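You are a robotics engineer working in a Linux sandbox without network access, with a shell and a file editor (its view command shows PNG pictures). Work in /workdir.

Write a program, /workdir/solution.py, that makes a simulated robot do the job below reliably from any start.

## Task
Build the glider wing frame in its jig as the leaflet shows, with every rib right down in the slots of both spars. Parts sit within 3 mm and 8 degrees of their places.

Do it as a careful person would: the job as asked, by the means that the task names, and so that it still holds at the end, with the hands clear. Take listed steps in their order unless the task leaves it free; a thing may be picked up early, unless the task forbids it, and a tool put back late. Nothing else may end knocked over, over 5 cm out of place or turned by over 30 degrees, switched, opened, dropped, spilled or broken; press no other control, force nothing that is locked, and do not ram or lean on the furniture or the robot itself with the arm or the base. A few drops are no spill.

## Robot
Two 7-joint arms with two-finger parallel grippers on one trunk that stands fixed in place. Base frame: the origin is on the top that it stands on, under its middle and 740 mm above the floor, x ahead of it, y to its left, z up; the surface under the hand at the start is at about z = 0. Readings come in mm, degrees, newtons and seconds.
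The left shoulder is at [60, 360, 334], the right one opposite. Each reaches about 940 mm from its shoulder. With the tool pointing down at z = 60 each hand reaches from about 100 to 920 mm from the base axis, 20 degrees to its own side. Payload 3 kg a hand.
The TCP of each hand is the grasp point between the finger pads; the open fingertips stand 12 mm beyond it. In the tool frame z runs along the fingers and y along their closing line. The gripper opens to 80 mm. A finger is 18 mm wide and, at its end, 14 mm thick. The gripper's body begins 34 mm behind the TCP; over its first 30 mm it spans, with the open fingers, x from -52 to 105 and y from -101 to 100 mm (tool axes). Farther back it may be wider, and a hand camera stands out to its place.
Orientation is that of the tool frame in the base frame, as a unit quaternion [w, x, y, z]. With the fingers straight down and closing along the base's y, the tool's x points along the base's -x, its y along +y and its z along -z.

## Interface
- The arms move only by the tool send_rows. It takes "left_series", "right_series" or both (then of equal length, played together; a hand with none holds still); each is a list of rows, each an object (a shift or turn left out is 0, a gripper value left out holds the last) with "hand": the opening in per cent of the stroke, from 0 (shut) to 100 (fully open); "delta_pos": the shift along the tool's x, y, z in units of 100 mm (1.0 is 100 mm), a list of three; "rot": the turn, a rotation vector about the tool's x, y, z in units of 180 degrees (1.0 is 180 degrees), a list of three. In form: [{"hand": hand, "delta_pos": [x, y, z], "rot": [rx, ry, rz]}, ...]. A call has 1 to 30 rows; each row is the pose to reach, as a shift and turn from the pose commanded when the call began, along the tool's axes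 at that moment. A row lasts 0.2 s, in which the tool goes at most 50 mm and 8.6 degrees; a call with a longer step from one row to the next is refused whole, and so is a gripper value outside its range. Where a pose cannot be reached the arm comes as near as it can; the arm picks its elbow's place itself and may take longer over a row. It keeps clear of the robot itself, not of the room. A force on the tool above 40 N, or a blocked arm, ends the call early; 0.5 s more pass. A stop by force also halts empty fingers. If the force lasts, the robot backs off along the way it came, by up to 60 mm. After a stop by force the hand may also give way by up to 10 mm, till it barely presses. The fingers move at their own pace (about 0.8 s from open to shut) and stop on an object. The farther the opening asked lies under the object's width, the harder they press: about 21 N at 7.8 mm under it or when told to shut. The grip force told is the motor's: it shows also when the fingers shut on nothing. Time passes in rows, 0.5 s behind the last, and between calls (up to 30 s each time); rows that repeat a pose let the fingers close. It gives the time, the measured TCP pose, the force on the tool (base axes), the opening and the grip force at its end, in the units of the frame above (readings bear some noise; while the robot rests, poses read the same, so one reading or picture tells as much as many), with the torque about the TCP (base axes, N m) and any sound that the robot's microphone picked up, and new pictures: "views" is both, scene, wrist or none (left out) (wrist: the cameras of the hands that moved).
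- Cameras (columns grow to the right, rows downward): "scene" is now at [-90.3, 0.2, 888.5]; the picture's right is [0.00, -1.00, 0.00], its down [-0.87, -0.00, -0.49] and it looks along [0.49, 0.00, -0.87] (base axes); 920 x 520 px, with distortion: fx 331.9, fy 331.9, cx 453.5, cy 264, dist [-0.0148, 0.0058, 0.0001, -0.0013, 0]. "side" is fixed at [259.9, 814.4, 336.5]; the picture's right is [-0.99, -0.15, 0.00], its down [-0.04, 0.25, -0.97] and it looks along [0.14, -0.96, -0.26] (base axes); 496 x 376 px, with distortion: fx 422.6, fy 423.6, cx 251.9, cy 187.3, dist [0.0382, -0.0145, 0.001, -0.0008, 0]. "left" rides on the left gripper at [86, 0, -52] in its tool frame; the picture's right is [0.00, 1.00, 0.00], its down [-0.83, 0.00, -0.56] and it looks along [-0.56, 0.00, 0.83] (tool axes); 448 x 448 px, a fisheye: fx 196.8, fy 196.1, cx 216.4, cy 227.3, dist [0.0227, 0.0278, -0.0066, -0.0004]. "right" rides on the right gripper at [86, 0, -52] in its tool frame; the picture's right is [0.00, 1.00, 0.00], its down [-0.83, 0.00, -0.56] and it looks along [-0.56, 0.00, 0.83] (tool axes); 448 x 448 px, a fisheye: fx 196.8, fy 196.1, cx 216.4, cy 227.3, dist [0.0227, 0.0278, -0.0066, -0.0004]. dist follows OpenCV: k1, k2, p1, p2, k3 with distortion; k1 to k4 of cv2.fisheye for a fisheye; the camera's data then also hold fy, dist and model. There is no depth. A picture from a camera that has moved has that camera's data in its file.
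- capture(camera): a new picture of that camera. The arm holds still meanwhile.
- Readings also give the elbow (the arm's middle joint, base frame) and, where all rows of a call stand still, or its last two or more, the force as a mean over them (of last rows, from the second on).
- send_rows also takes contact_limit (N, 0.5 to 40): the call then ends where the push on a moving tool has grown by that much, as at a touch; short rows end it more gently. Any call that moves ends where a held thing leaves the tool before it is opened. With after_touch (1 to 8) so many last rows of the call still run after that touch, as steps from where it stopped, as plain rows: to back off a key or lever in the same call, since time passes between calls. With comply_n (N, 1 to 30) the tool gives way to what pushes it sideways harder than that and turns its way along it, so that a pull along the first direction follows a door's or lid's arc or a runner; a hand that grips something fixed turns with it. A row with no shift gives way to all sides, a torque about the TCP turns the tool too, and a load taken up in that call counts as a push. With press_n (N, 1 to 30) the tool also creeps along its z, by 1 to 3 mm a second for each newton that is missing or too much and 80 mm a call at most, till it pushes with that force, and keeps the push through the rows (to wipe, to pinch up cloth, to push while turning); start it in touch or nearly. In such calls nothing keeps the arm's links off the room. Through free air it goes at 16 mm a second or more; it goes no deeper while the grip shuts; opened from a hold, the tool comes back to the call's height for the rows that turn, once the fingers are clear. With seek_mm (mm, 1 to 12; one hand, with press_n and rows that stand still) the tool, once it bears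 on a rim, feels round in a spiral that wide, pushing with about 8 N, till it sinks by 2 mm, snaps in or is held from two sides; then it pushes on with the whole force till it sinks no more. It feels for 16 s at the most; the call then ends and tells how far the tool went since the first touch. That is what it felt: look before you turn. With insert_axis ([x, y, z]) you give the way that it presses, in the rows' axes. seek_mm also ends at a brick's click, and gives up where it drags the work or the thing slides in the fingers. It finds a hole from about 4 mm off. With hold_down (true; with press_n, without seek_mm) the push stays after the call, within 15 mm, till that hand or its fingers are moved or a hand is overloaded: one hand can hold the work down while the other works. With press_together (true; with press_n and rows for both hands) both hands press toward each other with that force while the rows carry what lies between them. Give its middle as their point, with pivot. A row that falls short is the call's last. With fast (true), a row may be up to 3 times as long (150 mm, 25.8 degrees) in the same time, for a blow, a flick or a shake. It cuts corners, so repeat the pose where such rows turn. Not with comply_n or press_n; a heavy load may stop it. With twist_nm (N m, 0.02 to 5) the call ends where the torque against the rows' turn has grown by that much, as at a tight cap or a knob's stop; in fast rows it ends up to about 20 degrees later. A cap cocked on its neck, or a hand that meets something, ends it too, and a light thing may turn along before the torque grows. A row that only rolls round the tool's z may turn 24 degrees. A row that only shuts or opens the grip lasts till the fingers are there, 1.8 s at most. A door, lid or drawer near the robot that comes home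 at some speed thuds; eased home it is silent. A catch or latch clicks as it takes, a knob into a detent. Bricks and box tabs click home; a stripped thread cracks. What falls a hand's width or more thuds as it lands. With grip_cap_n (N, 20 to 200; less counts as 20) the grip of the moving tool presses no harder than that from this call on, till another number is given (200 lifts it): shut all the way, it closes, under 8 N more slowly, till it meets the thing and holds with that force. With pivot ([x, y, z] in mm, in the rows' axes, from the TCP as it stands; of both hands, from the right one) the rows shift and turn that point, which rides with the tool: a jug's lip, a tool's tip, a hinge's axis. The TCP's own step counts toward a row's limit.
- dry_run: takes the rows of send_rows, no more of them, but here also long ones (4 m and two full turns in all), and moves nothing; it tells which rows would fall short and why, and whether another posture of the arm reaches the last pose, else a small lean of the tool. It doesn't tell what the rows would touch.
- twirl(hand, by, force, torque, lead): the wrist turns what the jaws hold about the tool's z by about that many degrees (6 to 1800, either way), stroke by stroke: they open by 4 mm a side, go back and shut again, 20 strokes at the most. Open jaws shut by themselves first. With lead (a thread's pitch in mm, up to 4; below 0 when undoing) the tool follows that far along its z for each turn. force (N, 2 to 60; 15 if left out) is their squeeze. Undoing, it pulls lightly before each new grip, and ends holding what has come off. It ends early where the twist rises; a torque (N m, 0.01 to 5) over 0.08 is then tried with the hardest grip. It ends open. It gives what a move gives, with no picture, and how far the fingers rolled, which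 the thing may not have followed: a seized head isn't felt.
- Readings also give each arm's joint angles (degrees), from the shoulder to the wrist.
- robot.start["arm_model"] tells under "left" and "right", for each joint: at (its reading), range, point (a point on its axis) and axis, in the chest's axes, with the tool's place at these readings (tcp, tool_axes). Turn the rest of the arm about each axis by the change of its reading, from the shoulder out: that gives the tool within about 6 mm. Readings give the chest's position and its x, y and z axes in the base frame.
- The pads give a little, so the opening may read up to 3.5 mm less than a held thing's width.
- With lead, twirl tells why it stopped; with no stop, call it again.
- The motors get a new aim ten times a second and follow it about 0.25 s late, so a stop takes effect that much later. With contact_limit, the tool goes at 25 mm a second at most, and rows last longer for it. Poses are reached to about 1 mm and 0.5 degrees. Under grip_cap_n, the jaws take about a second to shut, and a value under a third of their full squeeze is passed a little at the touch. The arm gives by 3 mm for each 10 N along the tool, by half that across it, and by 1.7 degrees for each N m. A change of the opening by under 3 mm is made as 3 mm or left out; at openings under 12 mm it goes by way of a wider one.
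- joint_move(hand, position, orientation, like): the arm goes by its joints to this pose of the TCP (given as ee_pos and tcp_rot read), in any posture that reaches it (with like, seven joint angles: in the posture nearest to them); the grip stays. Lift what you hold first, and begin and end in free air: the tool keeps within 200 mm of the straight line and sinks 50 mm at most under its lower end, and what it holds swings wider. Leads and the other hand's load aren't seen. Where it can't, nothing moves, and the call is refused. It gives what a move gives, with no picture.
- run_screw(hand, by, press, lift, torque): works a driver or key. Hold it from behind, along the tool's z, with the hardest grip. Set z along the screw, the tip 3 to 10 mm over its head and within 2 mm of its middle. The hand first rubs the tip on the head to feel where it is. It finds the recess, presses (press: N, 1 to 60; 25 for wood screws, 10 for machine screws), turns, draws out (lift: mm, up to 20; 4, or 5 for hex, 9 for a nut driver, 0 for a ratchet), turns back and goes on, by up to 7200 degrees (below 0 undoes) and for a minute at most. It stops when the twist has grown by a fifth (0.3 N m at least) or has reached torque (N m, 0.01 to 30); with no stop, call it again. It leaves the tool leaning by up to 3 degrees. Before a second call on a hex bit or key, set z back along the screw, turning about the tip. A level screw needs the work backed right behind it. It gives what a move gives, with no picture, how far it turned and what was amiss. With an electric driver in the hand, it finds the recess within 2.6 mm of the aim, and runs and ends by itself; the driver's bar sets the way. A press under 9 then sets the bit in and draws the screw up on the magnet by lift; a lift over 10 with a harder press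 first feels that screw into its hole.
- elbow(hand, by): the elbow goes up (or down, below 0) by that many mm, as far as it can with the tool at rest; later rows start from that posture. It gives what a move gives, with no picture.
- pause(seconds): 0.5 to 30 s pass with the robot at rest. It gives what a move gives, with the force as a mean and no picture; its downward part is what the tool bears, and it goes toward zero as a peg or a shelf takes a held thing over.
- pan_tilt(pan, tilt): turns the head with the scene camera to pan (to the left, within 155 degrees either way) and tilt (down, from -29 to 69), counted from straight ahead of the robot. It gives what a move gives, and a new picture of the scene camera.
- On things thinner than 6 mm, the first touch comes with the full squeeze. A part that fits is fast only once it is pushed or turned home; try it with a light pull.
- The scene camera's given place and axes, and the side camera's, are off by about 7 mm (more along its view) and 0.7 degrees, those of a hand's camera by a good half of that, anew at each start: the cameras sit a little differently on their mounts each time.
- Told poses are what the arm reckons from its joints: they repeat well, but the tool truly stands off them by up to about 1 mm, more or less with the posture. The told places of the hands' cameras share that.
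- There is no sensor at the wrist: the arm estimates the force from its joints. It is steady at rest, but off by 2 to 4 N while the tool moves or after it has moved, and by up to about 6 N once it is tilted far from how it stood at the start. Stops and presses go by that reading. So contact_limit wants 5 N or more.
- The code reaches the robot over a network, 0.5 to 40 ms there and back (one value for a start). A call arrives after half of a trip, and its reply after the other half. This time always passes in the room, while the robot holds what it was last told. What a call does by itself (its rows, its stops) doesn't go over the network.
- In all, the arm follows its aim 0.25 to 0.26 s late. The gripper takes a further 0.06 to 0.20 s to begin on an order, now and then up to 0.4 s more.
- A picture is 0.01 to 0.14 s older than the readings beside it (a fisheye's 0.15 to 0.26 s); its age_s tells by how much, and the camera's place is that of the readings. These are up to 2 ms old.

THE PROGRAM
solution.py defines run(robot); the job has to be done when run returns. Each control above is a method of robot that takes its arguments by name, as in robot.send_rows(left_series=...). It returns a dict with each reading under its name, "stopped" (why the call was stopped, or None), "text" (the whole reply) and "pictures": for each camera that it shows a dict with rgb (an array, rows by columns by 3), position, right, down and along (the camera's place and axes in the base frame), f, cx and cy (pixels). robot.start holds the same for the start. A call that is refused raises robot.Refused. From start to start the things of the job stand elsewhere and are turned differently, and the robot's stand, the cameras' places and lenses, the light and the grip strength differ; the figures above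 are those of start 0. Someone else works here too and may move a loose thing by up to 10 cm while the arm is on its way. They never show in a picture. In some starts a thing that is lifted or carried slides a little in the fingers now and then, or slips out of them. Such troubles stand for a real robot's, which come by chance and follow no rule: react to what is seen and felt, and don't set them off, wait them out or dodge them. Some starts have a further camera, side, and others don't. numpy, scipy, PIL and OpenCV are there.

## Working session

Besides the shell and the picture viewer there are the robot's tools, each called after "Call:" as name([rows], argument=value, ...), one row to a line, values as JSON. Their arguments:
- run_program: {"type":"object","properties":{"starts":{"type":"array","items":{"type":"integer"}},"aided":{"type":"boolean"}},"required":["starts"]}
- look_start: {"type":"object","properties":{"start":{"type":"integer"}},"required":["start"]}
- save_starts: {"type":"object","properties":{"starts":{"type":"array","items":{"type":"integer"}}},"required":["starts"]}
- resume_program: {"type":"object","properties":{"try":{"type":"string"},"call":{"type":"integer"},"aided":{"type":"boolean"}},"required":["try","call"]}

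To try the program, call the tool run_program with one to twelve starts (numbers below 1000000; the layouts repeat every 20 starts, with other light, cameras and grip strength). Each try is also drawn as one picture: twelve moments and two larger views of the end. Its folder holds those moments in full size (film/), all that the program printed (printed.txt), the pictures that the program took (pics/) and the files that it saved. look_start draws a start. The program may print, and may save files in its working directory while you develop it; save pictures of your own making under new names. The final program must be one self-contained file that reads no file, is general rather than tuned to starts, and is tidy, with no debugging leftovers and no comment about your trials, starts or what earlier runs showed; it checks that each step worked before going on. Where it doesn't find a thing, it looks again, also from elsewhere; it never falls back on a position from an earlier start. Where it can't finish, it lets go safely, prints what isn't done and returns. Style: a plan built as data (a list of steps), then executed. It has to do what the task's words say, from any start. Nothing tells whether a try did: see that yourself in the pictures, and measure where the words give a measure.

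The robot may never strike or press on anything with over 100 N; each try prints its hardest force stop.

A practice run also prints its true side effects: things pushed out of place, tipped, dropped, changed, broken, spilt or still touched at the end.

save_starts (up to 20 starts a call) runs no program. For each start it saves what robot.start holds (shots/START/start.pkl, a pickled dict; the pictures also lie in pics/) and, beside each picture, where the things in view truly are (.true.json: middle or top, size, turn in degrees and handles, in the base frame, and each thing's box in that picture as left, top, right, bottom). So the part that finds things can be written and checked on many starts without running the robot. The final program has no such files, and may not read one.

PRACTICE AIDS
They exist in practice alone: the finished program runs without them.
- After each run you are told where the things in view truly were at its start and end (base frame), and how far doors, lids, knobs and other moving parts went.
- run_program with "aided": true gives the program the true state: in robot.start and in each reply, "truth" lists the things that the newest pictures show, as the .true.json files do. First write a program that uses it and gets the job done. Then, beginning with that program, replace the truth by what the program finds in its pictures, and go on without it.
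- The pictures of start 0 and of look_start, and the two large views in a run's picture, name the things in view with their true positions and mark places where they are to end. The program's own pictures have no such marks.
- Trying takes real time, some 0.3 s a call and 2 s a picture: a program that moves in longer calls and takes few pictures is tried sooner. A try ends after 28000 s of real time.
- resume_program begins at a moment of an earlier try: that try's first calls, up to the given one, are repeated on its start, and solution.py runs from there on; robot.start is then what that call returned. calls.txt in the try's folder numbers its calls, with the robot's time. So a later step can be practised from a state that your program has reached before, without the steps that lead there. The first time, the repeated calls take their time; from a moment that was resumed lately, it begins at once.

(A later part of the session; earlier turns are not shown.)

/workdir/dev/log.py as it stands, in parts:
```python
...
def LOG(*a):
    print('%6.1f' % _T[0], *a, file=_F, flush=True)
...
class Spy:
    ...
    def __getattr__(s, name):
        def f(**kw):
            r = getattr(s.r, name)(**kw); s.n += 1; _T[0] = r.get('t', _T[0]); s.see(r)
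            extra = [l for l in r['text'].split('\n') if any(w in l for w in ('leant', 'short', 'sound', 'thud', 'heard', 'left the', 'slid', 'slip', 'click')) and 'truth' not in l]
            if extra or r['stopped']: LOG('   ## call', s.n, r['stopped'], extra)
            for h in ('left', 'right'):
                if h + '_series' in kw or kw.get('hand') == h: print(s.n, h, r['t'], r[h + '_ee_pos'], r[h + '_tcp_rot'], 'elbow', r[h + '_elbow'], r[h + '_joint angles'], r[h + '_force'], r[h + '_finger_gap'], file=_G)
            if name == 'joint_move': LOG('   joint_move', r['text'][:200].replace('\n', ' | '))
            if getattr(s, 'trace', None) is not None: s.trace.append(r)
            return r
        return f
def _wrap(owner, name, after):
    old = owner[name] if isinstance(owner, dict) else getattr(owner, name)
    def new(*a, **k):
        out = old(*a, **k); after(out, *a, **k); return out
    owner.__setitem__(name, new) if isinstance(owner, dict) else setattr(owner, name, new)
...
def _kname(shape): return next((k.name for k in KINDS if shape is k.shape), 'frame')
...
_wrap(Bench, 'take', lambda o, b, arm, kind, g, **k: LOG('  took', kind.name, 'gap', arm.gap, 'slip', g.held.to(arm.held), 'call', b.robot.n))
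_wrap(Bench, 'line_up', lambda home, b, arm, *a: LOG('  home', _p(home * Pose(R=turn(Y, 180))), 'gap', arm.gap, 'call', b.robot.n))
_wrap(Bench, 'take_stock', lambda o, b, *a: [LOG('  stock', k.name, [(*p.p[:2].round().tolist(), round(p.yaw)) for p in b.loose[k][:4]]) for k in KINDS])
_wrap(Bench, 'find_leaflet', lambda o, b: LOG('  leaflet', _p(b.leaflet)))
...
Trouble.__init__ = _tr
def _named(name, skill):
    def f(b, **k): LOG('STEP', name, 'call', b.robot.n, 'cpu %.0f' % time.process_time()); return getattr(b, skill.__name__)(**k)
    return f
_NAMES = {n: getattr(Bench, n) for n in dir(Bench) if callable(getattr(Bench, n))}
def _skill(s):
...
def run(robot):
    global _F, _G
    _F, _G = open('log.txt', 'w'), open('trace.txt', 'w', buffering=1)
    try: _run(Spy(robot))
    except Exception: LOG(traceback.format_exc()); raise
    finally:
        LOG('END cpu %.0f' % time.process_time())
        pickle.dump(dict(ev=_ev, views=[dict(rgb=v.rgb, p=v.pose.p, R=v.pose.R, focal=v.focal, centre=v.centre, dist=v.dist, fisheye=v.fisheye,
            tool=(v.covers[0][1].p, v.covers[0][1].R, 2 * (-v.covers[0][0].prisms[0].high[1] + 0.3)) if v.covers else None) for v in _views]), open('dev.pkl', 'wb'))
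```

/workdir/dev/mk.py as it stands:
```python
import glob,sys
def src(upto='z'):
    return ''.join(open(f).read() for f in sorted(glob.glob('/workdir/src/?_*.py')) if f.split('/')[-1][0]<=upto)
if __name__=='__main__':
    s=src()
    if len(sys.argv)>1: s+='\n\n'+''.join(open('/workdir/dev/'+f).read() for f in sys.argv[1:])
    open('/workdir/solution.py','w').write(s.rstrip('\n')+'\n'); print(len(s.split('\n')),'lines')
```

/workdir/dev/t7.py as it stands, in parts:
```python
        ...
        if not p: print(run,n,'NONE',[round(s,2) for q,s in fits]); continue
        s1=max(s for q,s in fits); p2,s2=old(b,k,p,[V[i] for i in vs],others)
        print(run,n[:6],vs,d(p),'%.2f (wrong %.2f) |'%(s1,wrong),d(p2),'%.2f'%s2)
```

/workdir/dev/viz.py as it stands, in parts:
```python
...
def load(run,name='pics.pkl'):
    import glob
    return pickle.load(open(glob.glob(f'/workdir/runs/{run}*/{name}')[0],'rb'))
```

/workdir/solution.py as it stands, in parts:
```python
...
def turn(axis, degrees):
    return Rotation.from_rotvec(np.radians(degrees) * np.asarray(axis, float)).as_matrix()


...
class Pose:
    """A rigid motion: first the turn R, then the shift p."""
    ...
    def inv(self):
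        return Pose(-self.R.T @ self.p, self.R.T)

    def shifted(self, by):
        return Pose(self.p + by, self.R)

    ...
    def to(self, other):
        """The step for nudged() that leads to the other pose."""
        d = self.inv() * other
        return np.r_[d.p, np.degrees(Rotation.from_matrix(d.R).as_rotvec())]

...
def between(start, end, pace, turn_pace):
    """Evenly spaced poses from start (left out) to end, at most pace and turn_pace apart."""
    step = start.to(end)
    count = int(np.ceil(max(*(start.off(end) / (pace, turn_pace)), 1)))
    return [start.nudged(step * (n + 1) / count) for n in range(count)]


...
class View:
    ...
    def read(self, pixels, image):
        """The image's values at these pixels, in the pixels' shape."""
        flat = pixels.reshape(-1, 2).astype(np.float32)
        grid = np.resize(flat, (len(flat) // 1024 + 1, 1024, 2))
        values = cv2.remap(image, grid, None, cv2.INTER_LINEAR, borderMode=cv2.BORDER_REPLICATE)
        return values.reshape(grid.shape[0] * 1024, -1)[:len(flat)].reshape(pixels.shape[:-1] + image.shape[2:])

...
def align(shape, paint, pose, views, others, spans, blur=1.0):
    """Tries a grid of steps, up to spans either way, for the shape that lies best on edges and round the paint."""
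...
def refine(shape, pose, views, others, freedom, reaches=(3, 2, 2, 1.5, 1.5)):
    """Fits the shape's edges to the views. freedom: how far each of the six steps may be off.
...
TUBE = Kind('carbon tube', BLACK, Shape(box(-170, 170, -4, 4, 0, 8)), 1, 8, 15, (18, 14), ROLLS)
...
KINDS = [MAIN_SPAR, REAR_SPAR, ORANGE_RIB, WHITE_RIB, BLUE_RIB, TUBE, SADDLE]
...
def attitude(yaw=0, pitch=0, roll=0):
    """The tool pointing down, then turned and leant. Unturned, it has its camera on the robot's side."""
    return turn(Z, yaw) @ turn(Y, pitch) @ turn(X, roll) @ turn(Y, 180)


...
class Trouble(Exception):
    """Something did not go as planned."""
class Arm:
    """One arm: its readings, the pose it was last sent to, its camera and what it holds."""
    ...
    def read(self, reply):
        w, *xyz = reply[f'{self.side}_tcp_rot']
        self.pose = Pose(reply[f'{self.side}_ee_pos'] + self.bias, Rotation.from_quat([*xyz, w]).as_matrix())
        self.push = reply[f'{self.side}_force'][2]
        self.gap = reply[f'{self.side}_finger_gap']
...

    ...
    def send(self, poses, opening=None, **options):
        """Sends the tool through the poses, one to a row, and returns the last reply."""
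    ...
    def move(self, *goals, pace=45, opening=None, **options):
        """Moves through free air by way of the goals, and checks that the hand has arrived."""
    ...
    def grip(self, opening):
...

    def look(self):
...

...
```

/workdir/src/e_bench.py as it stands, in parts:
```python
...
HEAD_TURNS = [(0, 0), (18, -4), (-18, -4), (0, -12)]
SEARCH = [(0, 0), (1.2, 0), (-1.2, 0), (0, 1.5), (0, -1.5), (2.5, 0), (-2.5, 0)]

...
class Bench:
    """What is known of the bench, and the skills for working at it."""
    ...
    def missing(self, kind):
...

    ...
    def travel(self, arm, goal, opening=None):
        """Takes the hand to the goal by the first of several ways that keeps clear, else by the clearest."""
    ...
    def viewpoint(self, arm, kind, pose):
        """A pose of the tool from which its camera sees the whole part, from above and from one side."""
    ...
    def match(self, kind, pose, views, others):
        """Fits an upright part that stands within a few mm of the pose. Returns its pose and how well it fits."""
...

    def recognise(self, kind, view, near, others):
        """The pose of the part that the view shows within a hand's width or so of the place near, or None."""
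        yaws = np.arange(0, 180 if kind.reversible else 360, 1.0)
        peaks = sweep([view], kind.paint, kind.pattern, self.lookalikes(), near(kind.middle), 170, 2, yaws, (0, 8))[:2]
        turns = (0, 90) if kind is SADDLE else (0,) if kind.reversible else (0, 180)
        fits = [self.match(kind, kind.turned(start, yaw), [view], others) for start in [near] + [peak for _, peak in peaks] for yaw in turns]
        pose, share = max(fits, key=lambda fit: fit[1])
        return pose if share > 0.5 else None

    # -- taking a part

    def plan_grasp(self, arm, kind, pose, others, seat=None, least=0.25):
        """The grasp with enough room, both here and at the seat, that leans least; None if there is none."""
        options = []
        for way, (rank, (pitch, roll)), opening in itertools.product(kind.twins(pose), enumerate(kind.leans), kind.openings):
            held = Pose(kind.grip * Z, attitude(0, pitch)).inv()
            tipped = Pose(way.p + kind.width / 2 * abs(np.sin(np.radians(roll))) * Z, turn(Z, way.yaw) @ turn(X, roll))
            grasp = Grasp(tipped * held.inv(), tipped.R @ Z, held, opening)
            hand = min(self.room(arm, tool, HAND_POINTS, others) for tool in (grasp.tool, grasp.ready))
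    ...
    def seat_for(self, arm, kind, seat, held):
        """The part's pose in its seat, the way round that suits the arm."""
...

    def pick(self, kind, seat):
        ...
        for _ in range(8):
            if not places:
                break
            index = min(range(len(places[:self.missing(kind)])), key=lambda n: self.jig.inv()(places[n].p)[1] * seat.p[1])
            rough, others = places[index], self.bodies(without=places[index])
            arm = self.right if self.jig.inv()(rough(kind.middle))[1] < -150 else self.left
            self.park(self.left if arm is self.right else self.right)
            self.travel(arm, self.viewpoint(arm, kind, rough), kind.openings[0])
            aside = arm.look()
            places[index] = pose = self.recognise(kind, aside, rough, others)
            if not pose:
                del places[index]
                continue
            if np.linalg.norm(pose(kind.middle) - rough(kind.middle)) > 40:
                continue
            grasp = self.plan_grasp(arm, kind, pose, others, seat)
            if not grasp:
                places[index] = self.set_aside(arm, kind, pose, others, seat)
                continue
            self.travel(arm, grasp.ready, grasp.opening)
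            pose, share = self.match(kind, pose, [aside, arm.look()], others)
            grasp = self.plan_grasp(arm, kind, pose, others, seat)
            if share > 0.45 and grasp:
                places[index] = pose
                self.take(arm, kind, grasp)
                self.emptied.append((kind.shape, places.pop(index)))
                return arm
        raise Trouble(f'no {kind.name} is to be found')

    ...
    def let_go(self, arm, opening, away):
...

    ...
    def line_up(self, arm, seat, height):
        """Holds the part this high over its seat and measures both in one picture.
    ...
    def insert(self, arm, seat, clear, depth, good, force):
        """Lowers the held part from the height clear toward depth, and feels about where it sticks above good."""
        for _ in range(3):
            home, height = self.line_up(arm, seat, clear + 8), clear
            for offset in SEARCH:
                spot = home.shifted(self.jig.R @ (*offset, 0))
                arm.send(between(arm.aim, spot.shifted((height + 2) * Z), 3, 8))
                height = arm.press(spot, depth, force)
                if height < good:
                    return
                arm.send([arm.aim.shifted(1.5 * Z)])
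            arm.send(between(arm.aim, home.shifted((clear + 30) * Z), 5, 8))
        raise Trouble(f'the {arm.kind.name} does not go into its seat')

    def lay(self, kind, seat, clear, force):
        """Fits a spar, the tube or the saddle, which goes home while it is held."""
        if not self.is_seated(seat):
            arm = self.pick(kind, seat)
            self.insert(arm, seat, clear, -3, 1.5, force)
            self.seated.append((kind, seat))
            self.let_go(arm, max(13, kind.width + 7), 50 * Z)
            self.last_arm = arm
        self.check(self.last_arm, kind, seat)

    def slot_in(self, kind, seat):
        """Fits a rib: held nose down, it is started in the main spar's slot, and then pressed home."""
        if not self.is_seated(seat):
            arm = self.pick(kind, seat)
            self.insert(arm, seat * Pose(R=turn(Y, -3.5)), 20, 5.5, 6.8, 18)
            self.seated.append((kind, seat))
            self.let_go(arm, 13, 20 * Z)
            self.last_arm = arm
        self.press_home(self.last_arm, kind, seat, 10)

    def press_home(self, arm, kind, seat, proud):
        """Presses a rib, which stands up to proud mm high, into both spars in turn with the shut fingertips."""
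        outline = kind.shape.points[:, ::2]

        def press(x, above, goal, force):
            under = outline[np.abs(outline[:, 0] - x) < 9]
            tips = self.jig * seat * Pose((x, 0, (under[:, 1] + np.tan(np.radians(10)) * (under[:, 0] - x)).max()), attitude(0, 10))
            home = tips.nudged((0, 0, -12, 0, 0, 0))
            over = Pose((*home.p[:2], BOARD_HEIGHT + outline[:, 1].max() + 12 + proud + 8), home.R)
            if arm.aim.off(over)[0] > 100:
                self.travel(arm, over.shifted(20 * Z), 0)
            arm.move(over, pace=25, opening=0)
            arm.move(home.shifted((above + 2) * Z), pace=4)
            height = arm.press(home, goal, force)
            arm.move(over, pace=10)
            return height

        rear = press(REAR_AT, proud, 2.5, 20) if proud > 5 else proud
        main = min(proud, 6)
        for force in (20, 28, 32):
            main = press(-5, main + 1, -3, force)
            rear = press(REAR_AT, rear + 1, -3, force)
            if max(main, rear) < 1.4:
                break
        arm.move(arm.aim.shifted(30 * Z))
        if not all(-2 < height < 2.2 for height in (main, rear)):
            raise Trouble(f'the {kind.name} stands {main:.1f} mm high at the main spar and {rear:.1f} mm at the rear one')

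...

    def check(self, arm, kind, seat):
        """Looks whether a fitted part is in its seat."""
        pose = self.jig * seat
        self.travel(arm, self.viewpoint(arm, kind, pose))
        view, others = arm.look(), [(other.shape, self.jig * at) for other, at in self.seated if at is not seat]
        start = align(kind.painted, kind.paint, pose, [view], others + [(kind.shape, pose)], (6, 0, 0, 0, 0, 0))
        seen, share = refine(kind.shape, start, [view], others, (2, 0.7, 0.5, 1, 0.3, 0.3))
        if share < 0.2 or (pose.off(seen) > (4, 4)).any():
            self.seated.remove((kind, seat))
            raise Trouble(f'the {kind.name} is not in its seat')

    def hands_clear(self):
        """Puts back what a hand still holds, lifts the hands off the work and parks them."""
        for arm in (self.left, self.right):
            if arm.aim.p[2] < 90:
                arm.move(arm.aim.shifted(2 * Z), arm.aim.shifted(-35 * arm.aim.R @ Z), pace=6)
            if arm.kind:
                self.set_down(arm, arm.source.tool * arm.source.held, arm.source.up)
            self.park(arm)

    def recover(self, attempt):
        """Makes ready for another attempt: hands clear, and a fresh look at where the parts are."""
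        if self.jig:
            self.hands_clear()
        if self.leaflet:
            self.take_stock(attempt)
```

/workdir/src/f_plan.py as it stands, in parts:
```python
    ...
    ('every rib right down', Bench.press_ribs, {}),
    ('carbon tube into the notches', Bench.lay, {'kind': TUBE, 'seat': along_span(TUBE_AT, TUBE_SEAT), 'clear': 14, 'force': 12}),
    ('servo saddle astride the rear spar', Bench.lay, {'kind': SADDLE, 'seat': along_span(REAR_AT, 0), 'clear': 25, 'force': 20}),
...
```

View /workdir/z.png

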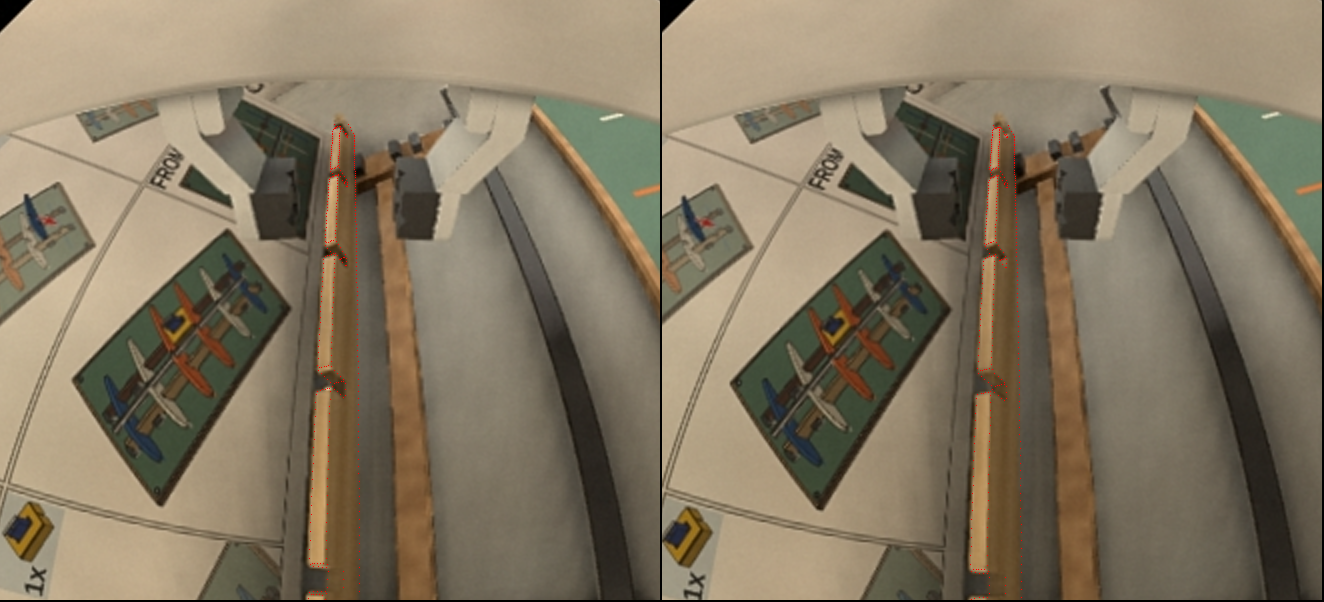

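```bash
cd /workdir && python - <<'E'
s=open('src/e_bench.py').read()
s=s.replace('''            aside = arm.look()
            places[index] = pose = self.recognise(kind, aside, rough, others)''','''            places[index] = pose = self.recognise(kind, arm.look(), rough, others)''')
s=s.replace('''            pose, share = self.match(kind, pose, [aside, arm.look()], others)
''','''            pose, share = self.confirm(kind, arm.look(), pose, others)
''')
s=s.replace('''    # -- taking a part
''','''    def confirm(self, kind, view, pose, others):
        """Corrects the part's place across and its turn in a view along it. Returns its pose and how well it fits."""
        pose = align(kind.painted, kind.paint, pose, [view], others + [(kind.shape, pose)], (0, 2, 0, 0, 0, 150 / kind.length))
        return refine(kind.shape, pose, [view], others, (0.2, 2, 0.1, 0.5, 0.1, 2))

    # -- taking a part
''')
s=s.replace("if share > 0.45 and grasp:","if share > 0.35 and grasp:")
s=s.replace("turn(Y, -3.5)), 20, 5.5, 6.8, 18)","turn(Y, -6)), 20, 5.5, 6.8, 18)").replace("self.press_home(self.last_arm, kind, seat, 10)","self.press_home(self.last_arm, kind, seat, 13)")
s=s.replace("""in turn with the shut fingertips.""","""in turn with one fingertip.""")
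s=s.replace("Pose((x, 0, (under[:, 1]","Pose((x, 5.5, (under[:, 1]")
s=s.replace("""                arm.send([arm.aim.shifted(1.5 * Z)])
""","")
s=s.replace("""                arm.send(between(arm.aim, spot.shifted((height + 2) * Z), 3, 8))""","""                arm.send(between(arm.aim, spot.shifted(height * Z), 3, 8) + [spot.shifted(height * Z)])""")
s=s.replace("home, height = self.line_up(arm, seat, clear + 8), clear","home, height = self.line_up(arm, seat, clear + 8), clear + 2")
s=s.replace("SEARCH = [(0, 0), (1.2, 0), (-1.2, 0), (0, 1.5), (0, -1.5), (2.5, 0), (-2.5, 0)]","SEARCH = [(0, 0), (-1.5, 0), (1.5, 0), (0, 1.5), (0, -1.5), (-2.8, 0), (2.8, 0)]")
a=s.index("    def check(self"); b=s.index("    def hands_clear")
s=s[:a]+'''    def check(self, arm, kind, seat):
        """Looks whether a fitted part is in its seat, and returns how far along itself it is off."""
        pose = self.jig * seat
        self.travel(arm, self.viewpoint(arm, kind, pose))
        view, others = arm.look(), [(other.shape, self.jig * at) for other, at in self.seated if at is not seat]
        start = align(kind.painted, kind.paint, pose, [view], others + [(kind.shape, pose)], (25 if kind is TUBE else 5, 0, 0, 0, 0, 0))
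        seen, share = refine(kind.shape, start, [view], others, (2, 0.7, 0.5, 1, 0.3, 0.3))
        off = np.abs(pose.to(seen))
        if share < 0.35 or (off > (30 if kind is TUBE else 3, 3, 3, 8, 3, 3)).any():
            self.seated.remove((kind, seat))
            raise Trouble(f'the {kind.name} is not in its seat')
        return pose.to(seen)[0]

    def lay_tube(self, kind, seat, **fit):
        """Lays the tube in the notches, and slides it along them till it stands out alike at both ends."""
        off, held = self.lay(kind, seat, **fit), Pose(kind.grip * Z, attitude()).inv()
        arm = self.last_arm
        tool = self.seat_for(arm, kind, seat, held) * held.inv()
        for _ in range(3):
            if abs(off) < 1.3:
                break
            self.travel(arm, tool.shifted(45 * Z), 13)
            arm.move(tool, pace=10, contact_limit=12)
            arm.grip(0)
            arm.move(tool.shifted(-off * (self.jig * seat).R @ X), pace=2)
            self.let_go(arm, 13, 50 * Z)
            off = self.check(arm, kind, seat)
        if abs(off) > 2:
            raise Trouble(f'the {kind.name} lies {abs(off):.1f} mm off the middle')

'''+s[b:]
s=s.replace("        self.check(self.last_arm, kind, seat)\n\n    def slot_in","        return self.check(self.last_arm, kind, seat)\n\n    def slot_in")
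s=s.replace("max(13, kind.width + 7)","max(13, 1.6 * kind.width)")
open('src/e_bench.py','w').write(s)
s=open('src/f_plan.py').read()
s=s.replace("('carbon tube into the notches', Bench.lay,","('carbon tube into the notches', Bench.lay_tube,")
open('src/f_plan.py','w').write(s)

s=open('dev/log.py').read()
s=s.replace('''    def f(b, **k): LOG('STEP', name, 'call', b.robot.n, 'cpu %.0f' % time.process_time()); return getattr(b, skill.__name__)(**k)''',
'''    def f(b, **k):
        LOG('STEP', name, 'call', b.robot.n, 'cpu %.0f' % time.process_time()); _states[b.robot.n] = _state(b, name)
        return getattr(b, skill.__name__)(**k)''')
s=s.replace("def _named(name, skill):",'''_states = {}
_pp = lambda p: p and (p.p.tolist(), p.R.tolist())
def _state(b, name):
    seats = [a.get('seat') for _, _, a in PLAN]
    return dict(name=name, jig=_pp(b.jig), leaflet=_pp(b.leaflet), head_error=_pp(b.head_error), loose=[[_pp(p) for p in b.loose[k]] for k in KINDS],
        seated=[[i for i, s in enumerate(seats) if s is seat][0] for _, seat in b.seated], emptied=[(_kname(s), _pp(p)) for s, p in b.emptied], last=b.last_arm.side,
        arms=[dict(bias=a.bias.tolist(), mount=_pp(a.mount), aim=_pp(a.aim), rest=a.rest) for a in (b.left, b.right)])
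def _restore(S):
    global PLAN
    full = PLAN
    def init(b, robot):
        up = lambda t: t and Pose(*t)
        b.robot, b.jig, b.leaflet, b.head_error = robot, up(S['jig']), up(S['leaflet']), up(S['head_error'])
        b.loose = {k: [up(p) for p in l] for k, l in zip(KINDS, S['loose'])}
        b.seated = [(full[i][2]['kind'], full[i][2]['seat']) for i in S['seated']]
        b.emptied = [(next(k.shape for k in KINDS if k.name == n), up(p)) for n, p in S['emptied']]
        for side, d in zip(('left', 'right'), S['arms']):
            a = Arm.__new__(Arm); a.robot, a.side, a.sign = robot, side, 1 if side == 'left' else -1
            a.bias, a.mount, a.aim, a.rest, a.kind, a.held, a.source = np.array(d['bias']), up(d['mount']), up(d['aim']), d['rest'], None, None, None
            a.read(robot.start); setattr(b, side, a)
        b.last_arm = getattr(b, S['last'])
    Bench.__init__ = init
    first = [n for n, _, _ in full].index(S['name'])
    PLAN = [(n, s if first <= i < first + S.get('steps', 99) else (lambda b, **k: None), a) for i, (n, s, a) in enumerate(full)]
def _named(name, skill):''')
s=s.replace("        pickle.dump(dict(ev=_ev,","        pickle.dump(dict(states=_states, ev=_ev,")
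s=s.replace("_wrap(Bench, 'line_up'","_wrap(Bench, 'check', lambda o, b, arm, kind, seat: LOG('  check', kind.name, 'off %.1f' % o))\n_wrap(Bench, 'line_up'")
s=s.replace("            if name == 'joint_move': LOG('   joint_move', r['text'][:200].replace('\\n', ' | '))\n","")
s=s.replace("[LOG('  stock', k.name, [(*p.p[:2].round().tolist(), round(p.yaw)) for p in b.loose[k][:4]]) for k in KINDS]","[LOG('  stock', k.name, [(*p.p[:2].round().tolist(), round(p.yaw)) for p in b.loose[k][:4]]) for k in KINDS if b.missing(k)]")
open('dev/log.py','w').write(s)
open('dev/res.py','w').write('''# python dev/res.py RUN CALL [STEPS]: dev build that resumes at the step begun at this call
import sys,glob,pickle,subprocess
subprocess.run(['python','/workdir/dev/mk.py','log.py'])
S=pickle.load(open(glob.glob(f'/workdir/runs/{sys.argv[1]}*/dev.pkl')[0],'rb'))['states'][int(sys.argv[2])]
if len(sys.argv)>3: S['steps']=int(sys.argv[3])
open('/workdir/solution.py','a').write('\\n_restore(%r)\\n'%S+''.join(open('/workdir/dev/'+f).read() for f in sys.argv[4:])); print(S['name'])
''')
E
sed -i 's/p2,s2=old(b,k,p,\[V\[i\] for i in vs\],others)/p2,s2=b.confirm(k,V[vs[1]],p,others)/' dev/t7.py; python dev/mk.py log.py; cd dev; python t7.py all 035_start0 035_start8 | cut -c8-
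```

```text
1303 lines
rt0 rear s [10, 11] [-0.3 -0.2  0.   0.1] 0.72 (wrong 0.53) | [-0.3 -0.2  0.  -0.1] 0.88
rt0 main s [14, 15] [ 0.1 -0.1  0.1  0.1] 0.79 (wrong 0.51) | [ 0.  -0.4  0.1 -0.1] 0.84
rt0 orange [18, 19] [-0.3 -0.2 -0.4  0.1] 0.87 (wrong 0.45) | [-0.3  0.  -0.4 -0.1] 0.97
rt0 orange [21, 22] [-1.   0.  -0.9 -0.2] 0.84 (wrong 0.41) | [-1.  -0.1 -0.9 -0.3] 0.89
rt0 white  [24, 25] [-0.  -0.  -0.4  0. ] 0.86 (wrong 0.42) | [-0.   0.1 -0.4 -0. ] 0.94
rt0 white  [28, 29] [ 0.   0.1 -1.  -0.2] 0.87 (wrong 0.60) | [ 0.  -0.1 -1.  -0.3] 0.89
rt0 blue r [31, 32] [-0.2 -0.4  0.   0.1] 0.87 (wrong 0.35) | [-0.2 -0.   0.  -0.1] 0.95
rt0 blue r [34, 35] [ 0.1  0.6 -0.5 -0.3] 0.84 (wrong 0.42) | [ 0.1  0.1 -0.5 -0.1] 0.98
rt0 carbon [37, 38] [ 1.1 -1.  -0.6  0.1] 0.86 (wrong 0.78) | [ 1.1 -0.1 -0.6  0. ] 0.83
rt0 servo  [41, 42] [-1.  -1.1 -0.7 -0.1] 0.66 (wrong 0.37) | [-1.  -1.  -0.7  0.4] 0.57
rt8 rear s [10, 11] [-1.2  0.3 -0.6  0. ] 0.78 (wrong 0.58) | [-1.1  0.3 -0.6 -0.1] 0.71
rt8 main s [14, 15] [-1.2  0.8  0.7  0. ] 0.89 (wrong 0.00) | [-1.2 -0.2  0.6 -0.1] 0.82
rt8 main s [16, 17] [-0.3  0.3 -0.1  0.1] 0.84 (wrong 0.00) | [-0.2  0.1 -0.1 -0.2] 0.85
rt8 orange [20, 21] [ 0.6 -0.5 -0.1  0.2] 0.89 (wrong 0.45) | [ 0.6  0.5 -0.1 -0. ] 0.94
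rt8 orange [23, 24] [-0.5 -0.  -0.4 -0.3] 0.87 (wrong 0.44) | [-0.4 -0.5 -0.4 -0.5] 0.97
rt8 white  [26, 27] [ 0.6 -0.5 -0.4  0.1] 0.89 (wrong 0.44) | [ 0.6  0.2 -0.4  0. ] 0.93
rt8 white  [29, 30] [-0.1 -0.3 -1.  -0.5] 0.88 (wrong 0.40) | [-0.  -0.5 -1.  -0.3] 0.89
rt8 blue r [32, 33] [ 0.7 -0.2 -0.1  0.1] 0.89 (wrong 0.39) | [ 0.7  0.4 -0.1  0.1] 1.00
rt8 blue r [35, 36] [ 0.   0.3 -0.  -0.4] 0.84 (wrong 0.39) | [-0.  -0.4 -0.  -0.4] 0.98
rt8 carbon [39, 40] [-0.9  1.1 -0.5  0. ] 0.84 (wrong 0.60) | [-0.9  0.7 -0.5  0. ] 0.87
rt8 carbon [41, 42] [-0.6  1.1 -0.7 -0. ] 0.80 (wrong 0.52) | [-0.6  0.9 -0.7 -0.1] 0.85
rt8 servo  [47, 48] [-55.9 -55.9  -0.9 -29.3] 0.67 (wrong 0.67) | [-56.3 -56.8  -0.9 -29.4] 0.73
```

Call:
run_program(starts=[1,12,14,19], aided=true)

```text
start 1: the program ran to its end; ended at 912 s after 657 calls; force stops 1, the hardest at 40 N; side effects: none; picture: runs/036_start1/film.png
truly, at the start (base frame, mm): main spar middle [521.0, -55.0, 20.0], turned -90.0 degrees; rear spar middle [485.0, -55.0, 17.0], turned -90.0 degrees; wing rib middle [367.0, 290.0, 22.0], turned -90.0 degrees; wing rib middle [375.0, 245.0, 24.0], turned -90.0 degrees; wing rib middle [371.0, 200.0, 23.0], turned -90.0 degrees; wing rib middle [371.0, -310.0, 23.0], turned -90.0 degrees; wing rib middle [367.0, -355.0, 22.0], turned -90.0 degrees; wing rib middle [375.0, -400.0, 24.0], turned -90.0 degrees; carbon tube middle [430.0, -68.0, 4.0], turned -90.0 degrees; servo saddle middle [642.0, -339.0, 20.0], turned 123.0 degrees; leaflet middle [650.0, -47.0, 133.0], turned -91.0 degrees; balsa carton middle [500.0, 420.0, 30.0], turned 0.0 degrees; film carton middle [500.0, -530.0, 30.0], turned 180.0 degrees
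truly, at the end (base frame, mm): main spar middle [255.0, -56.0, 19.0], turned -90.0 degrees; rear spar middle [317.0, -56.0, 16.0], turned -90.0 degrees; wing rib middle [287.0, -206.0, 23.0], turned -90.0 degrees; wing rib middle [295.0, -86.0, 25.0], turned -90.0 degrees; wing rib middle [291.0, -146.0, 24.0], turned -90.0 degrees; wing rib middle [291.0, 34.0, 24.0], turned -90.0 degrees; wing rib middle [287.0, 94.0, 23.0], turned -90.0 degrees; wing rib middle [295.0, -26.0, 25.0], turned -90.0 degrees; carbon tube middle [430.0, -68.0, 4.0], turned -90.0 degrees; servo saddle middle [642.0, -339.0, 20.0], turned 123.0 degrees; film carton middle [500.0, -530.0, 30.0], turned 180.0 degrees; balsa carton middle [500.0, 420.0, 30.0], turned 0.0 degrees; leaflet middle [650.0, -47.0, 133.0], turned -91.0 degrees; clip-in motor middle [525.0, 666.0, 35.0], turned -90.0 degrees
carbon tube into the notches: the left hand did not arrive (stopped in row 5 (left hand): the force on the tool changed by as much as was asked; the commanded pose now lies on the row's line, as far along as the tool got)
carbon tube into the notches: the left hand did not arrive (stopped in row 5 (left hand): the force on the tool changed by as much as was asked; the commanded pose now lies on the row's line, as far along as the tool got)
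carbon tube into the notches: the left hand did not arrive (stopped in row 5 (left hand): the force on the tool changed by as much as was asked; the commanded pose now lies on the row's line, as far along as the tool got)
carbon tube into the notches: the left hand did not arrive (stopped in row 5 (left hand): the force on the tool changed by as much as was asked; the commanded pose now lies on the row's line, as far along as the tool got)
Not done: carbon tube into the notches; servo saddle astride the rear spar; hands clear

start 12: the program ran to its end; ended at 1012 s after 772 calls; force stops 0; side effects: none; picture: runs/036_start12/film.png
truly, at the start (base frame, mm): main spar middle [521.0, -55.0, 20.0], turned -90.0 degrees; rear spar middle [485.0, -55.0, 17.0], turned -90.0 degrees; wing rib middle [367.0, 290.0, 22.0], turned -90.0 degrees; wing rib middle [375.0, 245.0, 24.0], turned -90.0 degrees; wing rib middle [371.0, 200.0, 23.0], turned -90.0 degrees; wing rib middle [371.0, -310.0, 23.0], turned -90.0 degrees; wing rib middle [367.0, -355.0, 22.0], turned -90.0 degrees; wing rib middle [375.0, -400.0, 24.0], turned -90.0 degrees; carbon tube middle [432.0, -42.0, 10.0], turned -91.0 degrees; servo saddle middle [617.0, -383.0, 20.0], turned 124.0 degrees; leaflet middle [642.0, -68.0, 133.0], turned -90.0 degrees; balsa carton middle [500.0, 420.0, 30.0], turned 0.0 degrees; film carton middle [500.0, -530.0, 30.0], turned 180.0 degrees
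truly, at the end (base frame, mm): main spar middle [255.0, -56.0, 19.0], turned -90.0 degrees; rear spar middle [317.0, -55.0, 16.0], turned -90.0 degrees; wing rib middle [287.0, -206.0, 23.0], turned -90.0 degrees; wing rib middle [295.0, -86.0, 25.0], turned -90.0 degrees; wing rib middle [291.0, -146.0, 24.0], turned -90.0 degrees; wing rib middle [291.0, 34.0, 24.0], turned -90.0 degrees; wing rib middle [287.0, 94.0, 23.0], turned -90.0 degrees; wing rib middle [295.0, -25.0, 25.0], turned -89.0 degrees; carbon tube middle [277.0, -56.0, 32.0], turned -90.0 degrees; servo saddle middle [317.0, -56.0, 29.0], turned -90.0 degrees; film carton middle [500.0, -530.0, 30.0], turned 180.0 degrees; balsa carton middle [500.0, 420.0, 30.0], turned 0.0 degrees; leaflet middle [642.0, -68.0, 133.0], turned -90.0 degrees; clip-in motor middle [525.0, 666.0, 35.0], turned -90.0 degrees
The wing frame is built.

start 14: the program ran to its end; ended at 876 s after 614 calls; force stops 0; side effects: none; picture: runs/036_start14/film.png
truly, at the start (base frame, mm): main spar middle [521.0, -105.0, 20.0], turned -90.0 degrees; rear spar middle [485.0, -105.0, 17.0], turned -90.0 degrees; wing rib middle [367.0, 240.0, 22.0], turned -90.0 degrees; wing rib middle [375.0, 195.0, 24.0], turned -90.0 degrees; wing rib middle [371.0, 150.0, 23.0], turned -90.0 degrees; wing rib middle [371.0, -360.0, 23.0], turned -90.0 degrees; wing rib middle [367.0, -405.0, 22.0], turned -90.0 degrees; wing rib middle [375.0, -450.0, 24.0], turned -90.0 degrees; carbon tube middle [449.0, -105.0, 14.0], turned -90.0 degrees; servo saddle middle [611.0, -416.0, 20.0], turned -13.0 degrees; leaflet middle [647.0, -105.0, 133.0], turned -90.0 degrees; balsa carton middle [500.0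, 370.0, 30.0], turned 0.0 degrees; film carton middle [500.0, -580.0, 30.0], turned -180.0 degrees
truly, at the end (base frame, mm): main spar middle [255.0, -105.0, 19.0], turned -90.0 degrees; rear spar middle [317.0, -105.0, 16.0], turned -90.0 degrees; wing rib middle [287.0, -255.0, 23.0], turned -90.0 degrees; wing rib middle [295.0, -136.0, 25.0], turned -90.0 degrees; wing rib middle [291.0, -195.0, 24.0], turned -90.0 degrees; wing rib middle [291.0, -15.0, 24.0], turned -90.0 degrees; wing rib middle [287.0, 44.0, 23.0], turned -90.0 degrees; wing rib middle [295.0, -75.0, 25.0], turned -90.0 degrees; carbon tube middle [277.0, -104.0, 32.0], turned -90.0 degrees; servo saddle middle [318.0, -106.0, 29.0], turned 89.0 degrees; film carton middle [500.0, -580.0, 30.0], turned -180.0 degrees; balsa carton middle [500.0, 370.0, 30.0], turned 0.0 degrees; leaflet middle [647.0, -105.0, 133.0], turned -90.0 degrees; clip-in motor middle [524.0, 616.0, 35.0], turned -90.0 degrees
right orange rib into both spars: the orange rib has slipped out of the fingers
The wing frame is built.

start 19: the program ran to its end; ended at 1116 s after 857 calls; force stops 1, the hardest at 40 N; side effects: none; picture: runs/036_start19/film.png
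truly, at the start (base frame, mm): main spar middle [521.0, -55.0, 20.0], turned -90.0 degrees; rear spar middle [485.0, -55.0, 17.0], turned -90.0 degrees; wing rib middle [367.0, 290.0, 22.0], turned -90.0 degrees; wing rib middle [375.0, 245.0, 24.0], turned -90.0 degrees; wing rib middle [371.0, 200.0, 23.0], turned -90.0 degrees; wing rib middle [371.0, -310.0, 23.0], turned -90.0 degrees; wing rib middle [367.0, -355.0, 22.0], turned -90.0 degrees; wing rib middle [375.0, -400.0, 24.0], turned -90.0 degrees; carbon tube middle [449.0, -55.0, 14.0], turned -90.0 degrees; servo saddle middle [625.0, -228.0, 20.0], turned 13.0 degrees; leaflet middle [647.0, 44.0, 133.0], turned -90.0 degrees; balsa carton middle [500.0, 420.0, 30.0], turned 0.0 degrees; film carton middle [500.0, -530.0, 30.0], turned -180.0 degrees
truly, at the end (base frame, mm): main spar middle [255.0, -55.0, 19.0], turned -90.0 degrees; rear spar middle [317.0, -55.0, 16.0], turned -90.0 degrees; wing rib middle [287.0, -205.0, 23.0], turned -90.0 degrees; wing rib middle [295.0, -85.0, 25.0], turned -90.0 degrees; wing rib middle [291.0, -145.0, 24.0], turned -90.0 degrees; wing rib middle [291.0, 35.0, 24.0], turned -90.0 degrees; wing rib middle [287.0, 95.0, 23.0], turned -90.0 degrees; wing rib middle [295.0, -25.0, 25.0], turned -90.0 degrees; carbon tube middle [277.0, -54.0, 32.0], turned -90.0 degrees; servo saddle middle [318.0, -55.0, 29.0], turned 90.0 degrees; film carton middle [500.0, -530.0, 30.0], turned -180.0 degrees; balsa carton middle [500.0, 420.0, 30.0], turned 0.0 degrees; leaflet middle [647.0, 44.0, 133.0], turned -90.0 degrees; clip-in motor middle [524.0, 666.0, 35.0], turned -90.0 degrees
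servo saddle astride the rear spar: the right hand did not arrive (stopped in row 4 (right hand): the arm was blocked (forearm on something outside); the commanded pose is now the measured one)
servo saddle astride the rear spar: the right hand did not arrive (stopped in row 15 (right hand): the arm was blocked (forearm on something outside); the commanded pose is now the measured one)
The wing frame is built.
```

```bash
cd /workdir; for r in 036_start1 036_start12 036_start14 036_start19; do echo == $r; grep "^ *[0-9.]* *press 25[0-9].*| [12][0-9]\.\|^ *[0-9.]* *press 2[45][0-9].*| [89]\.\|##\|TROUBLE\|check" runs/$r/log.txt | sed 's/; the commanded.*//; s/| xy.*//' | cut -c1-150 | head -45; done
```

```text
== 036_start1
  89.8   check rear spar off -0.2
 121.8     press 255,-55 -> 0.2 | 11.1/0 7.9/0 5.2/1 2.2/1 0.3/5 0.2/14 0.3/1 
 128.9   check main spar off -0.1
 164.8     press 252,-85 -> 6.0 | 18.9/0 18.2/6 15.2/6 11.8/6 8.6/5 6.0/5 6.0/0 
 239.8     press 252,-26 -> 4.2 | 18.6/-1 16.5/3 13.3/4 11.2/5 9.6/8 6.4/5 4.2/6 4.3/0 
 260.8    ## call 168 stopped in row 4 (right hand): the force on the tool passed its limit at 40 N (the readings are from after the stop)
 308.7     press 252,-146 -> 5.7 | 18.2/2 16.1/4 14.2/6 11.3/8 8.3/8 5.7/8 5.8/1 
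 384.0     press 251,34 -> 10.2 | 19.4/-1 18.2/4 16.1/6 14.7/11 12.1/14 10.9/13 10.5/15 10.2/22 10.8/0 
 388.4     press 250,34 -> 9.7 | 10.2/6 9.8/14 9.7/20 9.9/2 
 392.8     press 253,34 -> 9.7 | 9.9/9 9.8/17 9.7/20 10.0/-2 
 397.2     press 251,36 -> 9.5 | 9.6/9 9.6/14 9.5/19 9.7/2 
 401.8     press 251,33 -> 9.7 | 9.9/5 9.7/13 9.7/19 10.4/-0 
 408.3     press 248,34 -> 4.7 | 9.7/4 9.5/12 7.6/14 6.7/15 4.7/14 5.2/1 
 483.2     press 253,-204 -> 9.0 | 19.9/0 17.6/3 16.6/6 16.1/10 13.7/11 11.1/11 9.5/14 9.4/17 9.0/19 9.3/-0 
 488.5     press 251,-204 -> 5.8 | 9.5/5 9.2/11 9.1/15 5.8/14 6.5/0 
 595.4     press 252,94 -> 9.7 | 18.0/0 17.7/5 16.4/9 15.4/14 14.0/14 11.8/14 10.3/14 9.9/16 9.7/21 10.1/1 
 600.7     press 250,94 -> 9.3 | 9.6/6 9.7/13 9.4/17 9.3/20 9.6/0 
 605.1     press 253,94 -> 9.2 | 9.3/6 9.2/14 9.2/19 9.5/-1 
 610.5     press 252,96 -> 9.1 | 9.3/7 9.2/15 9.1/17 9.1/22 9.4/-0 
 616.0     press 252,93 -> 9.0 | 9.3/4 9.1/13 9.1/18 9.0/20 9.3/-0 
 623.0     press 249,94 -> 5.4 | 9.3/4 9.2/12 8.9/16 6.3/14 5.4/14 5.7/-1 
 835.7    ## call 620 stopped in row 5 (left hand): the force on the tool changed by as much as was asked
 835.7 TROUBLE the left hand did not arrive (stopped in row 5 (left hand): the force on the tool changed by as much as was asked
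 858.1    ## call 630 stopped in row 5 (left hand): the force on the tool changed by as much as was asked
 858.1 TROUBLE the left hand did not arrive (stopped in row 5 (left hand): the force on the tool changed by as much as was asked
 882.7    ## call 642 stopped in row 5 (left hand): the force on the tool changed by as much as was asked
 882.7 TROUBLE the left hand did not arrive (stopped in row 5 (left hand): the force on the tool changed by as much as was asked
 906.3    ## call 654 stopped in row 5 (left hand): the force on the tool changed by as much as was asked
 906.3 TROUBLE the left hand did not arrive (stopped in row 5 (left hand): the force on the tool changed by as much as was asked
== 036_start12
  89.2   check rear spar off 0.0
 121.3     press 255,-54 -> 0.0 | 10.1/0 7.4/-0 4.5/-1 1.8/-1 0.0/4 0.0/13 0.0/-1 
 128.4   check main spar off -0.2
 165.4     press 252,-86 -> 5.6 | 20.7/0 17.9/1 15.8/4 13.6/7 11.7/8 9.1/8 8.9/15 5.6/8 5.8/-1 
 239.4     press 252,-25 -> 3.5 | 19.8/0 16.8/2 14.7/4 11.8/5 9.3/5 8.3/11 3.5/4 3.6/-0 
 311.5     press 253,-145 -> 6.0 | 17.8/-0 16.6/2 14.5/4 13.3/8 10.5/9 7.0/9 6.0/9 6.2/0 
 385.4     press 253,35 -> 4.3 | 19.0/0 17.4/2 14.5/5 12.7/7 9.3/6 6.4/6 4.3/3 4.4/1 
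 460.9     press 253,-205 -> 6.0 | 18.2/0 16.9/4 15.4/8 14.1/9 11.2/10 8.3/10 6.0/10 6.0/1 
 538.4     press 255,95 -> 12.7 | 21.6/3 20.8/8 18.0/8 15.5/8 12.9/10 12.7/18 12.7/19 13.8/-1 
 543.6     press 253,95 -> 12.5 | 13.0/1 12.5/9 12.7/14 12.6/19 13.2/-0 
 548.0     press 256,95 -> 12.5 | 12.7/5 12.6/11 12.5/19 13.2/-1 
 552.4     press 255,96 -> 12.6 | 12.8/4 12.7/10 12.6/18 13.0/-1 
 557.8     press 255,93 -> 12.5 | 12.8/3 12.6/10 12.5/18 12.5/21 13.1/1 
 563.3     press 252,95 -> 12.2 | 13.0/2 12.6/8 12.2/16 12.2/18 12.8/-2 
 568.8     press 257,95 -> 11.7 | 12.6/5 12.4/11 12.0/17 11.7/19 12.4/-1 
 582.6     press 254,94 -> 10.7 | 20.1/0 17.3/1 14.8/1 12.4/2 11.2/6 10.9/14 10.7/18 11.1/0 
 587.0     press 252,94 -> 10.7 | 10.9/6 10.8/11 10.7/19 11.0/2 
 591.4     press 255,94 -> 10.9 | 11.0/7 11.0/12 10.9/20 11.2/2 
 595.7     press 254,96 -> 10.9 | 10.9/7 11.0/12 10.9/20 11.5/-1 
 601.2     press 254,93 -> 10.9 | 11.2/2 11.1/7 11.0/15 10.9/21 11.8/-0 
 606.7     press 251,94 -> 10.7 | 11.4/4 10.9/12 10.8/17 10.7/20 11.3/1 
 612.1     press 257,94 -> 10.5 | 11.0/6 10.9/13 10.6/18 10.5/19 11.3/-2 
 626.7     press 253,94 -> 10.2 | 20.2/1 17.1/1 13.8/0 11.5/2 11.2/6 10.4/15 10.3/18 10.2/20 10.6/2 
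 631.1     press 252,94 -> 10.3 | 10.6/3 10.4/11 10.3/18 10.6/1 
 636.4     press 255,94 -> 10.3 | 10.6/4 10.4/12 10.3/17 10.3/22 10.9/-1 
 640.8     press 253,96 -> 10.3 | 10.7/5 10.4/12 10.3/18 10.9/-1 
 646.2     press 253,93 -> 10.3 | 10.7/2 10.5/10 10.4/15 10.3/20 11.2/-0 
 651.7     press 250,94 -> 5.8 | 10.8/1 8.9/6 7.2/10 5.8/10 6.3/-2 
 878.6   check carbon tube off -8.8
 894.0   check carbon tube off 1.6
 908.7   check carbon tube off -0.8
1007.1   check servo saddle off -0.6
== 036_start14
  88.9   check rear spar off -0.3
 123.5     press 255,-105 -> 0.1 | 10.8/-1 7.6/-1 4.7/-1 0.9/-1 0.1/4 0.1/11 0.1/14 0.1/1 
 130.7   check main spar off -0.3
 152.0    ## call 88 stopped in row 1 (left hand): the held thing left the tool
 152.0 TROUBLE the orange rib has slipped out of the fingers
 191.5     press 252,-135 -> 5.9 | 19.7/1 17.5/2 15.3/5 13.3/7 10.1/7 7.2/8 5.9/8 5.9/2 
 270.3     press 251,-75 -> 6.0 | 19.6/0 17.2/0 14.8/8 13.2/8 10.4/10 7.2/9 6.0/10 6.7/1 
 344.0     press 253,-194 -> 5.4 | 18.5/0 17.4/3 16.6/7 14.6/10 12.8/13 10.7/14 8.5/13 6.4/14 5.4/14 5.6/1 
 419.1     press 251,-15 -> 5.6 | 19.3/1 17.2/3 16.8/11 14.6/11 11.9/11 10.6/15 9.8/18 5.6/11 5.8/2 
 494.7     press 254,-255 -> 5.3 | 17.8/1 17.1/6 15.4/9 13.7/12 10.6/11 8.8/12 6.6/10 5.3/10 5.5/0 
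 572.0     press 252,45 -> 5.9 | 19.6/2 19.4/10 13.1/-1 10.8/2 6.7/1 6.6/3 6.3/5 5.9/7 6.2/-1 
 799.6   check carbon tube off -2.8
 814.5   check carbon tube off 1.1
 870.6   check servo saddle off -1.2
== 036_start19
  91.2   check rear spar off 0.1
 125.2     press 254,-55 -> -0.1 | 10.8/-0 8.3/-1 4.8/-0 1.8/-1 -0.1/4 -0.1/13 -0.1/1 
 132.5   check main spar off 0.3
 169.9     press 252,-85 -> 8.8 | 19.2/1 17.0/3 15.2/5 13.0/10 10.0/9 9.0/13 8.8/18 8.8/20 8.8/3 
 175.2     press 250,-85 -> 8.7 | 8.8/7 8.8/15 8.8/18 8.7/22 8.9/1 
 178.7     press 253,-85 -> 6.0 | 8.6/7 6.0/8 6.0/-0 
 252.0     press 252,-25 -> 11.2 | 20.3/3 18.3/8 15.3/8 12.6/8 11.2/12 11.2/22 11.2/0 
 255.4     press 250,-25 -> 11.2 | 11.2/9 11.2/18 11.2/-1 
 258.9     press 253,-25 -> 11.2 | 11.2/10 11.2/20 11.2/0 
 262.3     press 252,-23 -> 11.4 | 11.4/9 11.4/20 11.4/0 
 265.8     press 252,-26 -> 11.2 | 11.2/9 11.2/19 11.2/1 
 273.1     press 254,-25 -> 11.2 | 11.2/10 11.2/19 11.2/-2 
 286.7     press 250,-25 -> 4.7 | 18.5/0 16.3/2 13.4/2 10.8/3 10.3/10 6.5/7 4.7/6 4.7/-0 
 358.6     press 252,-145 -> 5.7 | 19.4/0 17.5/4 15.9/7 15.2/10 13.3/14 11.6/15 11.1/14 8.8/14 8.2/17 5.7/14 6.0/1 
 436.9     press 252,34 -> 10.1 | 19.0/2 18.6/10 17.1/13 15.3/13 13.1/13 11.5/13 10.2/16 10.1/19 10.6/1 
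 441.2     press 251,34 -> 9.9 | 10.1/7 10.0/14 9.9/19 10.2/1 
 444.7     press 254,34 -> 9.9 | 10.0/9 9.9/18 10.2/1 
 449.0     press 252,35 -> 9.6 | 10.1/8 9.6/17 9.6/20 10.0/1 
 453.6     press 252,32 -> 9.8 | 10.0/4 9.8/13 9.8/19 10.1/-1 
 458.1     press 250,34 -> 9.7 | 10.1/5 9.8/13 9.7/18 10.0/-1 
 463.6     press 255,34 -> 9.8 | 9.9/7 9.8/15 9.8/18 9.8/23 10.1/-2 
 477.2     press 252,35 -> 10.0 | 19.4/0 16.7/1 13.6/1 10.7/1 10.3/8 10.1/15 10.0/19 10.3/0 
 481.6     press 250,35 -> 9.8 | 10.2/7 10.1/13 9.8/19 10.1/1 
 486.0     press 253,35 -> 10.0 | 10.2/9 10.1/14 10.0/20 10.3/1 
 490.4     press 252,37 -> 10.0 | 10.1/8 10.1/14 10.0/20 10.3/0 
 494.7     press 252,34 -> 9.8 | 10.0/7 9.9/13 9.8/18 10.1/0 
 503.9     press 255,35 -> 9.7 | 9.9/7 9.8/15 9.7/21 10.1/0 
 517.7     press 250,35 -> 10.6 | 19.0/0 16.9/1 13.5/1 11.7/4 10.7/10 10.7/16 10.6/19 11.1/-1 
 526.5     press 251,35 -> 10.6 | 10.8/8 10.7/14 10.6/20 10.9/1 
 530.8     press 250,36 -> 10.6 | 10.8/8 10.7/14 10.6/20 10.9/1 
 536.1     press 250,33 -> 10.7 | 10.9/4 10.8/12 10.7/18 10.7/21 11.4/-1 
 617.3     press 252,-205 -> 8.1 | 20.0/0 16.8/3 14.9/5 13.6/8 12.5/12 10.3/11 8.4/14 8.4/17 8.1/18 8.4/2 
 623.3     press 251,-205 -> 5.2 | 8.2/6 8.4/10 8.2/16 5.2/12 6.1/-1 
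 699.6     press 251,95 -> 9.7 | 19.6/-1 17.9/2 16.9/7 15.5/12 13.8/11 11.2/11 9.9/16 9.7/18 10.1/0 
 704.9     press 250,95 -> 5.8 | 10.1/5 10.0/13 7.1/12 5.8/13 6.6/1 
 808.0    ## call 628 stopped in row 3 (left hand): the force on the tool passed its limit at 40 N (the readings are from after the stop)
 950.1   check carbon tube off 0.1
 970.2    ## call 755 stopped in row 4 (right hand): the arm was blocked (forearm on something outside)
 970.2 TROUBLE the right hand did not arrive (stopped in row 4 (right hand): the arm was blocked (forearm on something outside)
 993.6    ## call 765 stopped in row 15 (right hand): the arm was blocked (forearm on something outside)
 993.6 TROUBLE the right hand did not arrive (stopped in row 15 (right hand): the arm was blocked (forearm on something outside)
1113.3   check servo saddle off 1.7
```

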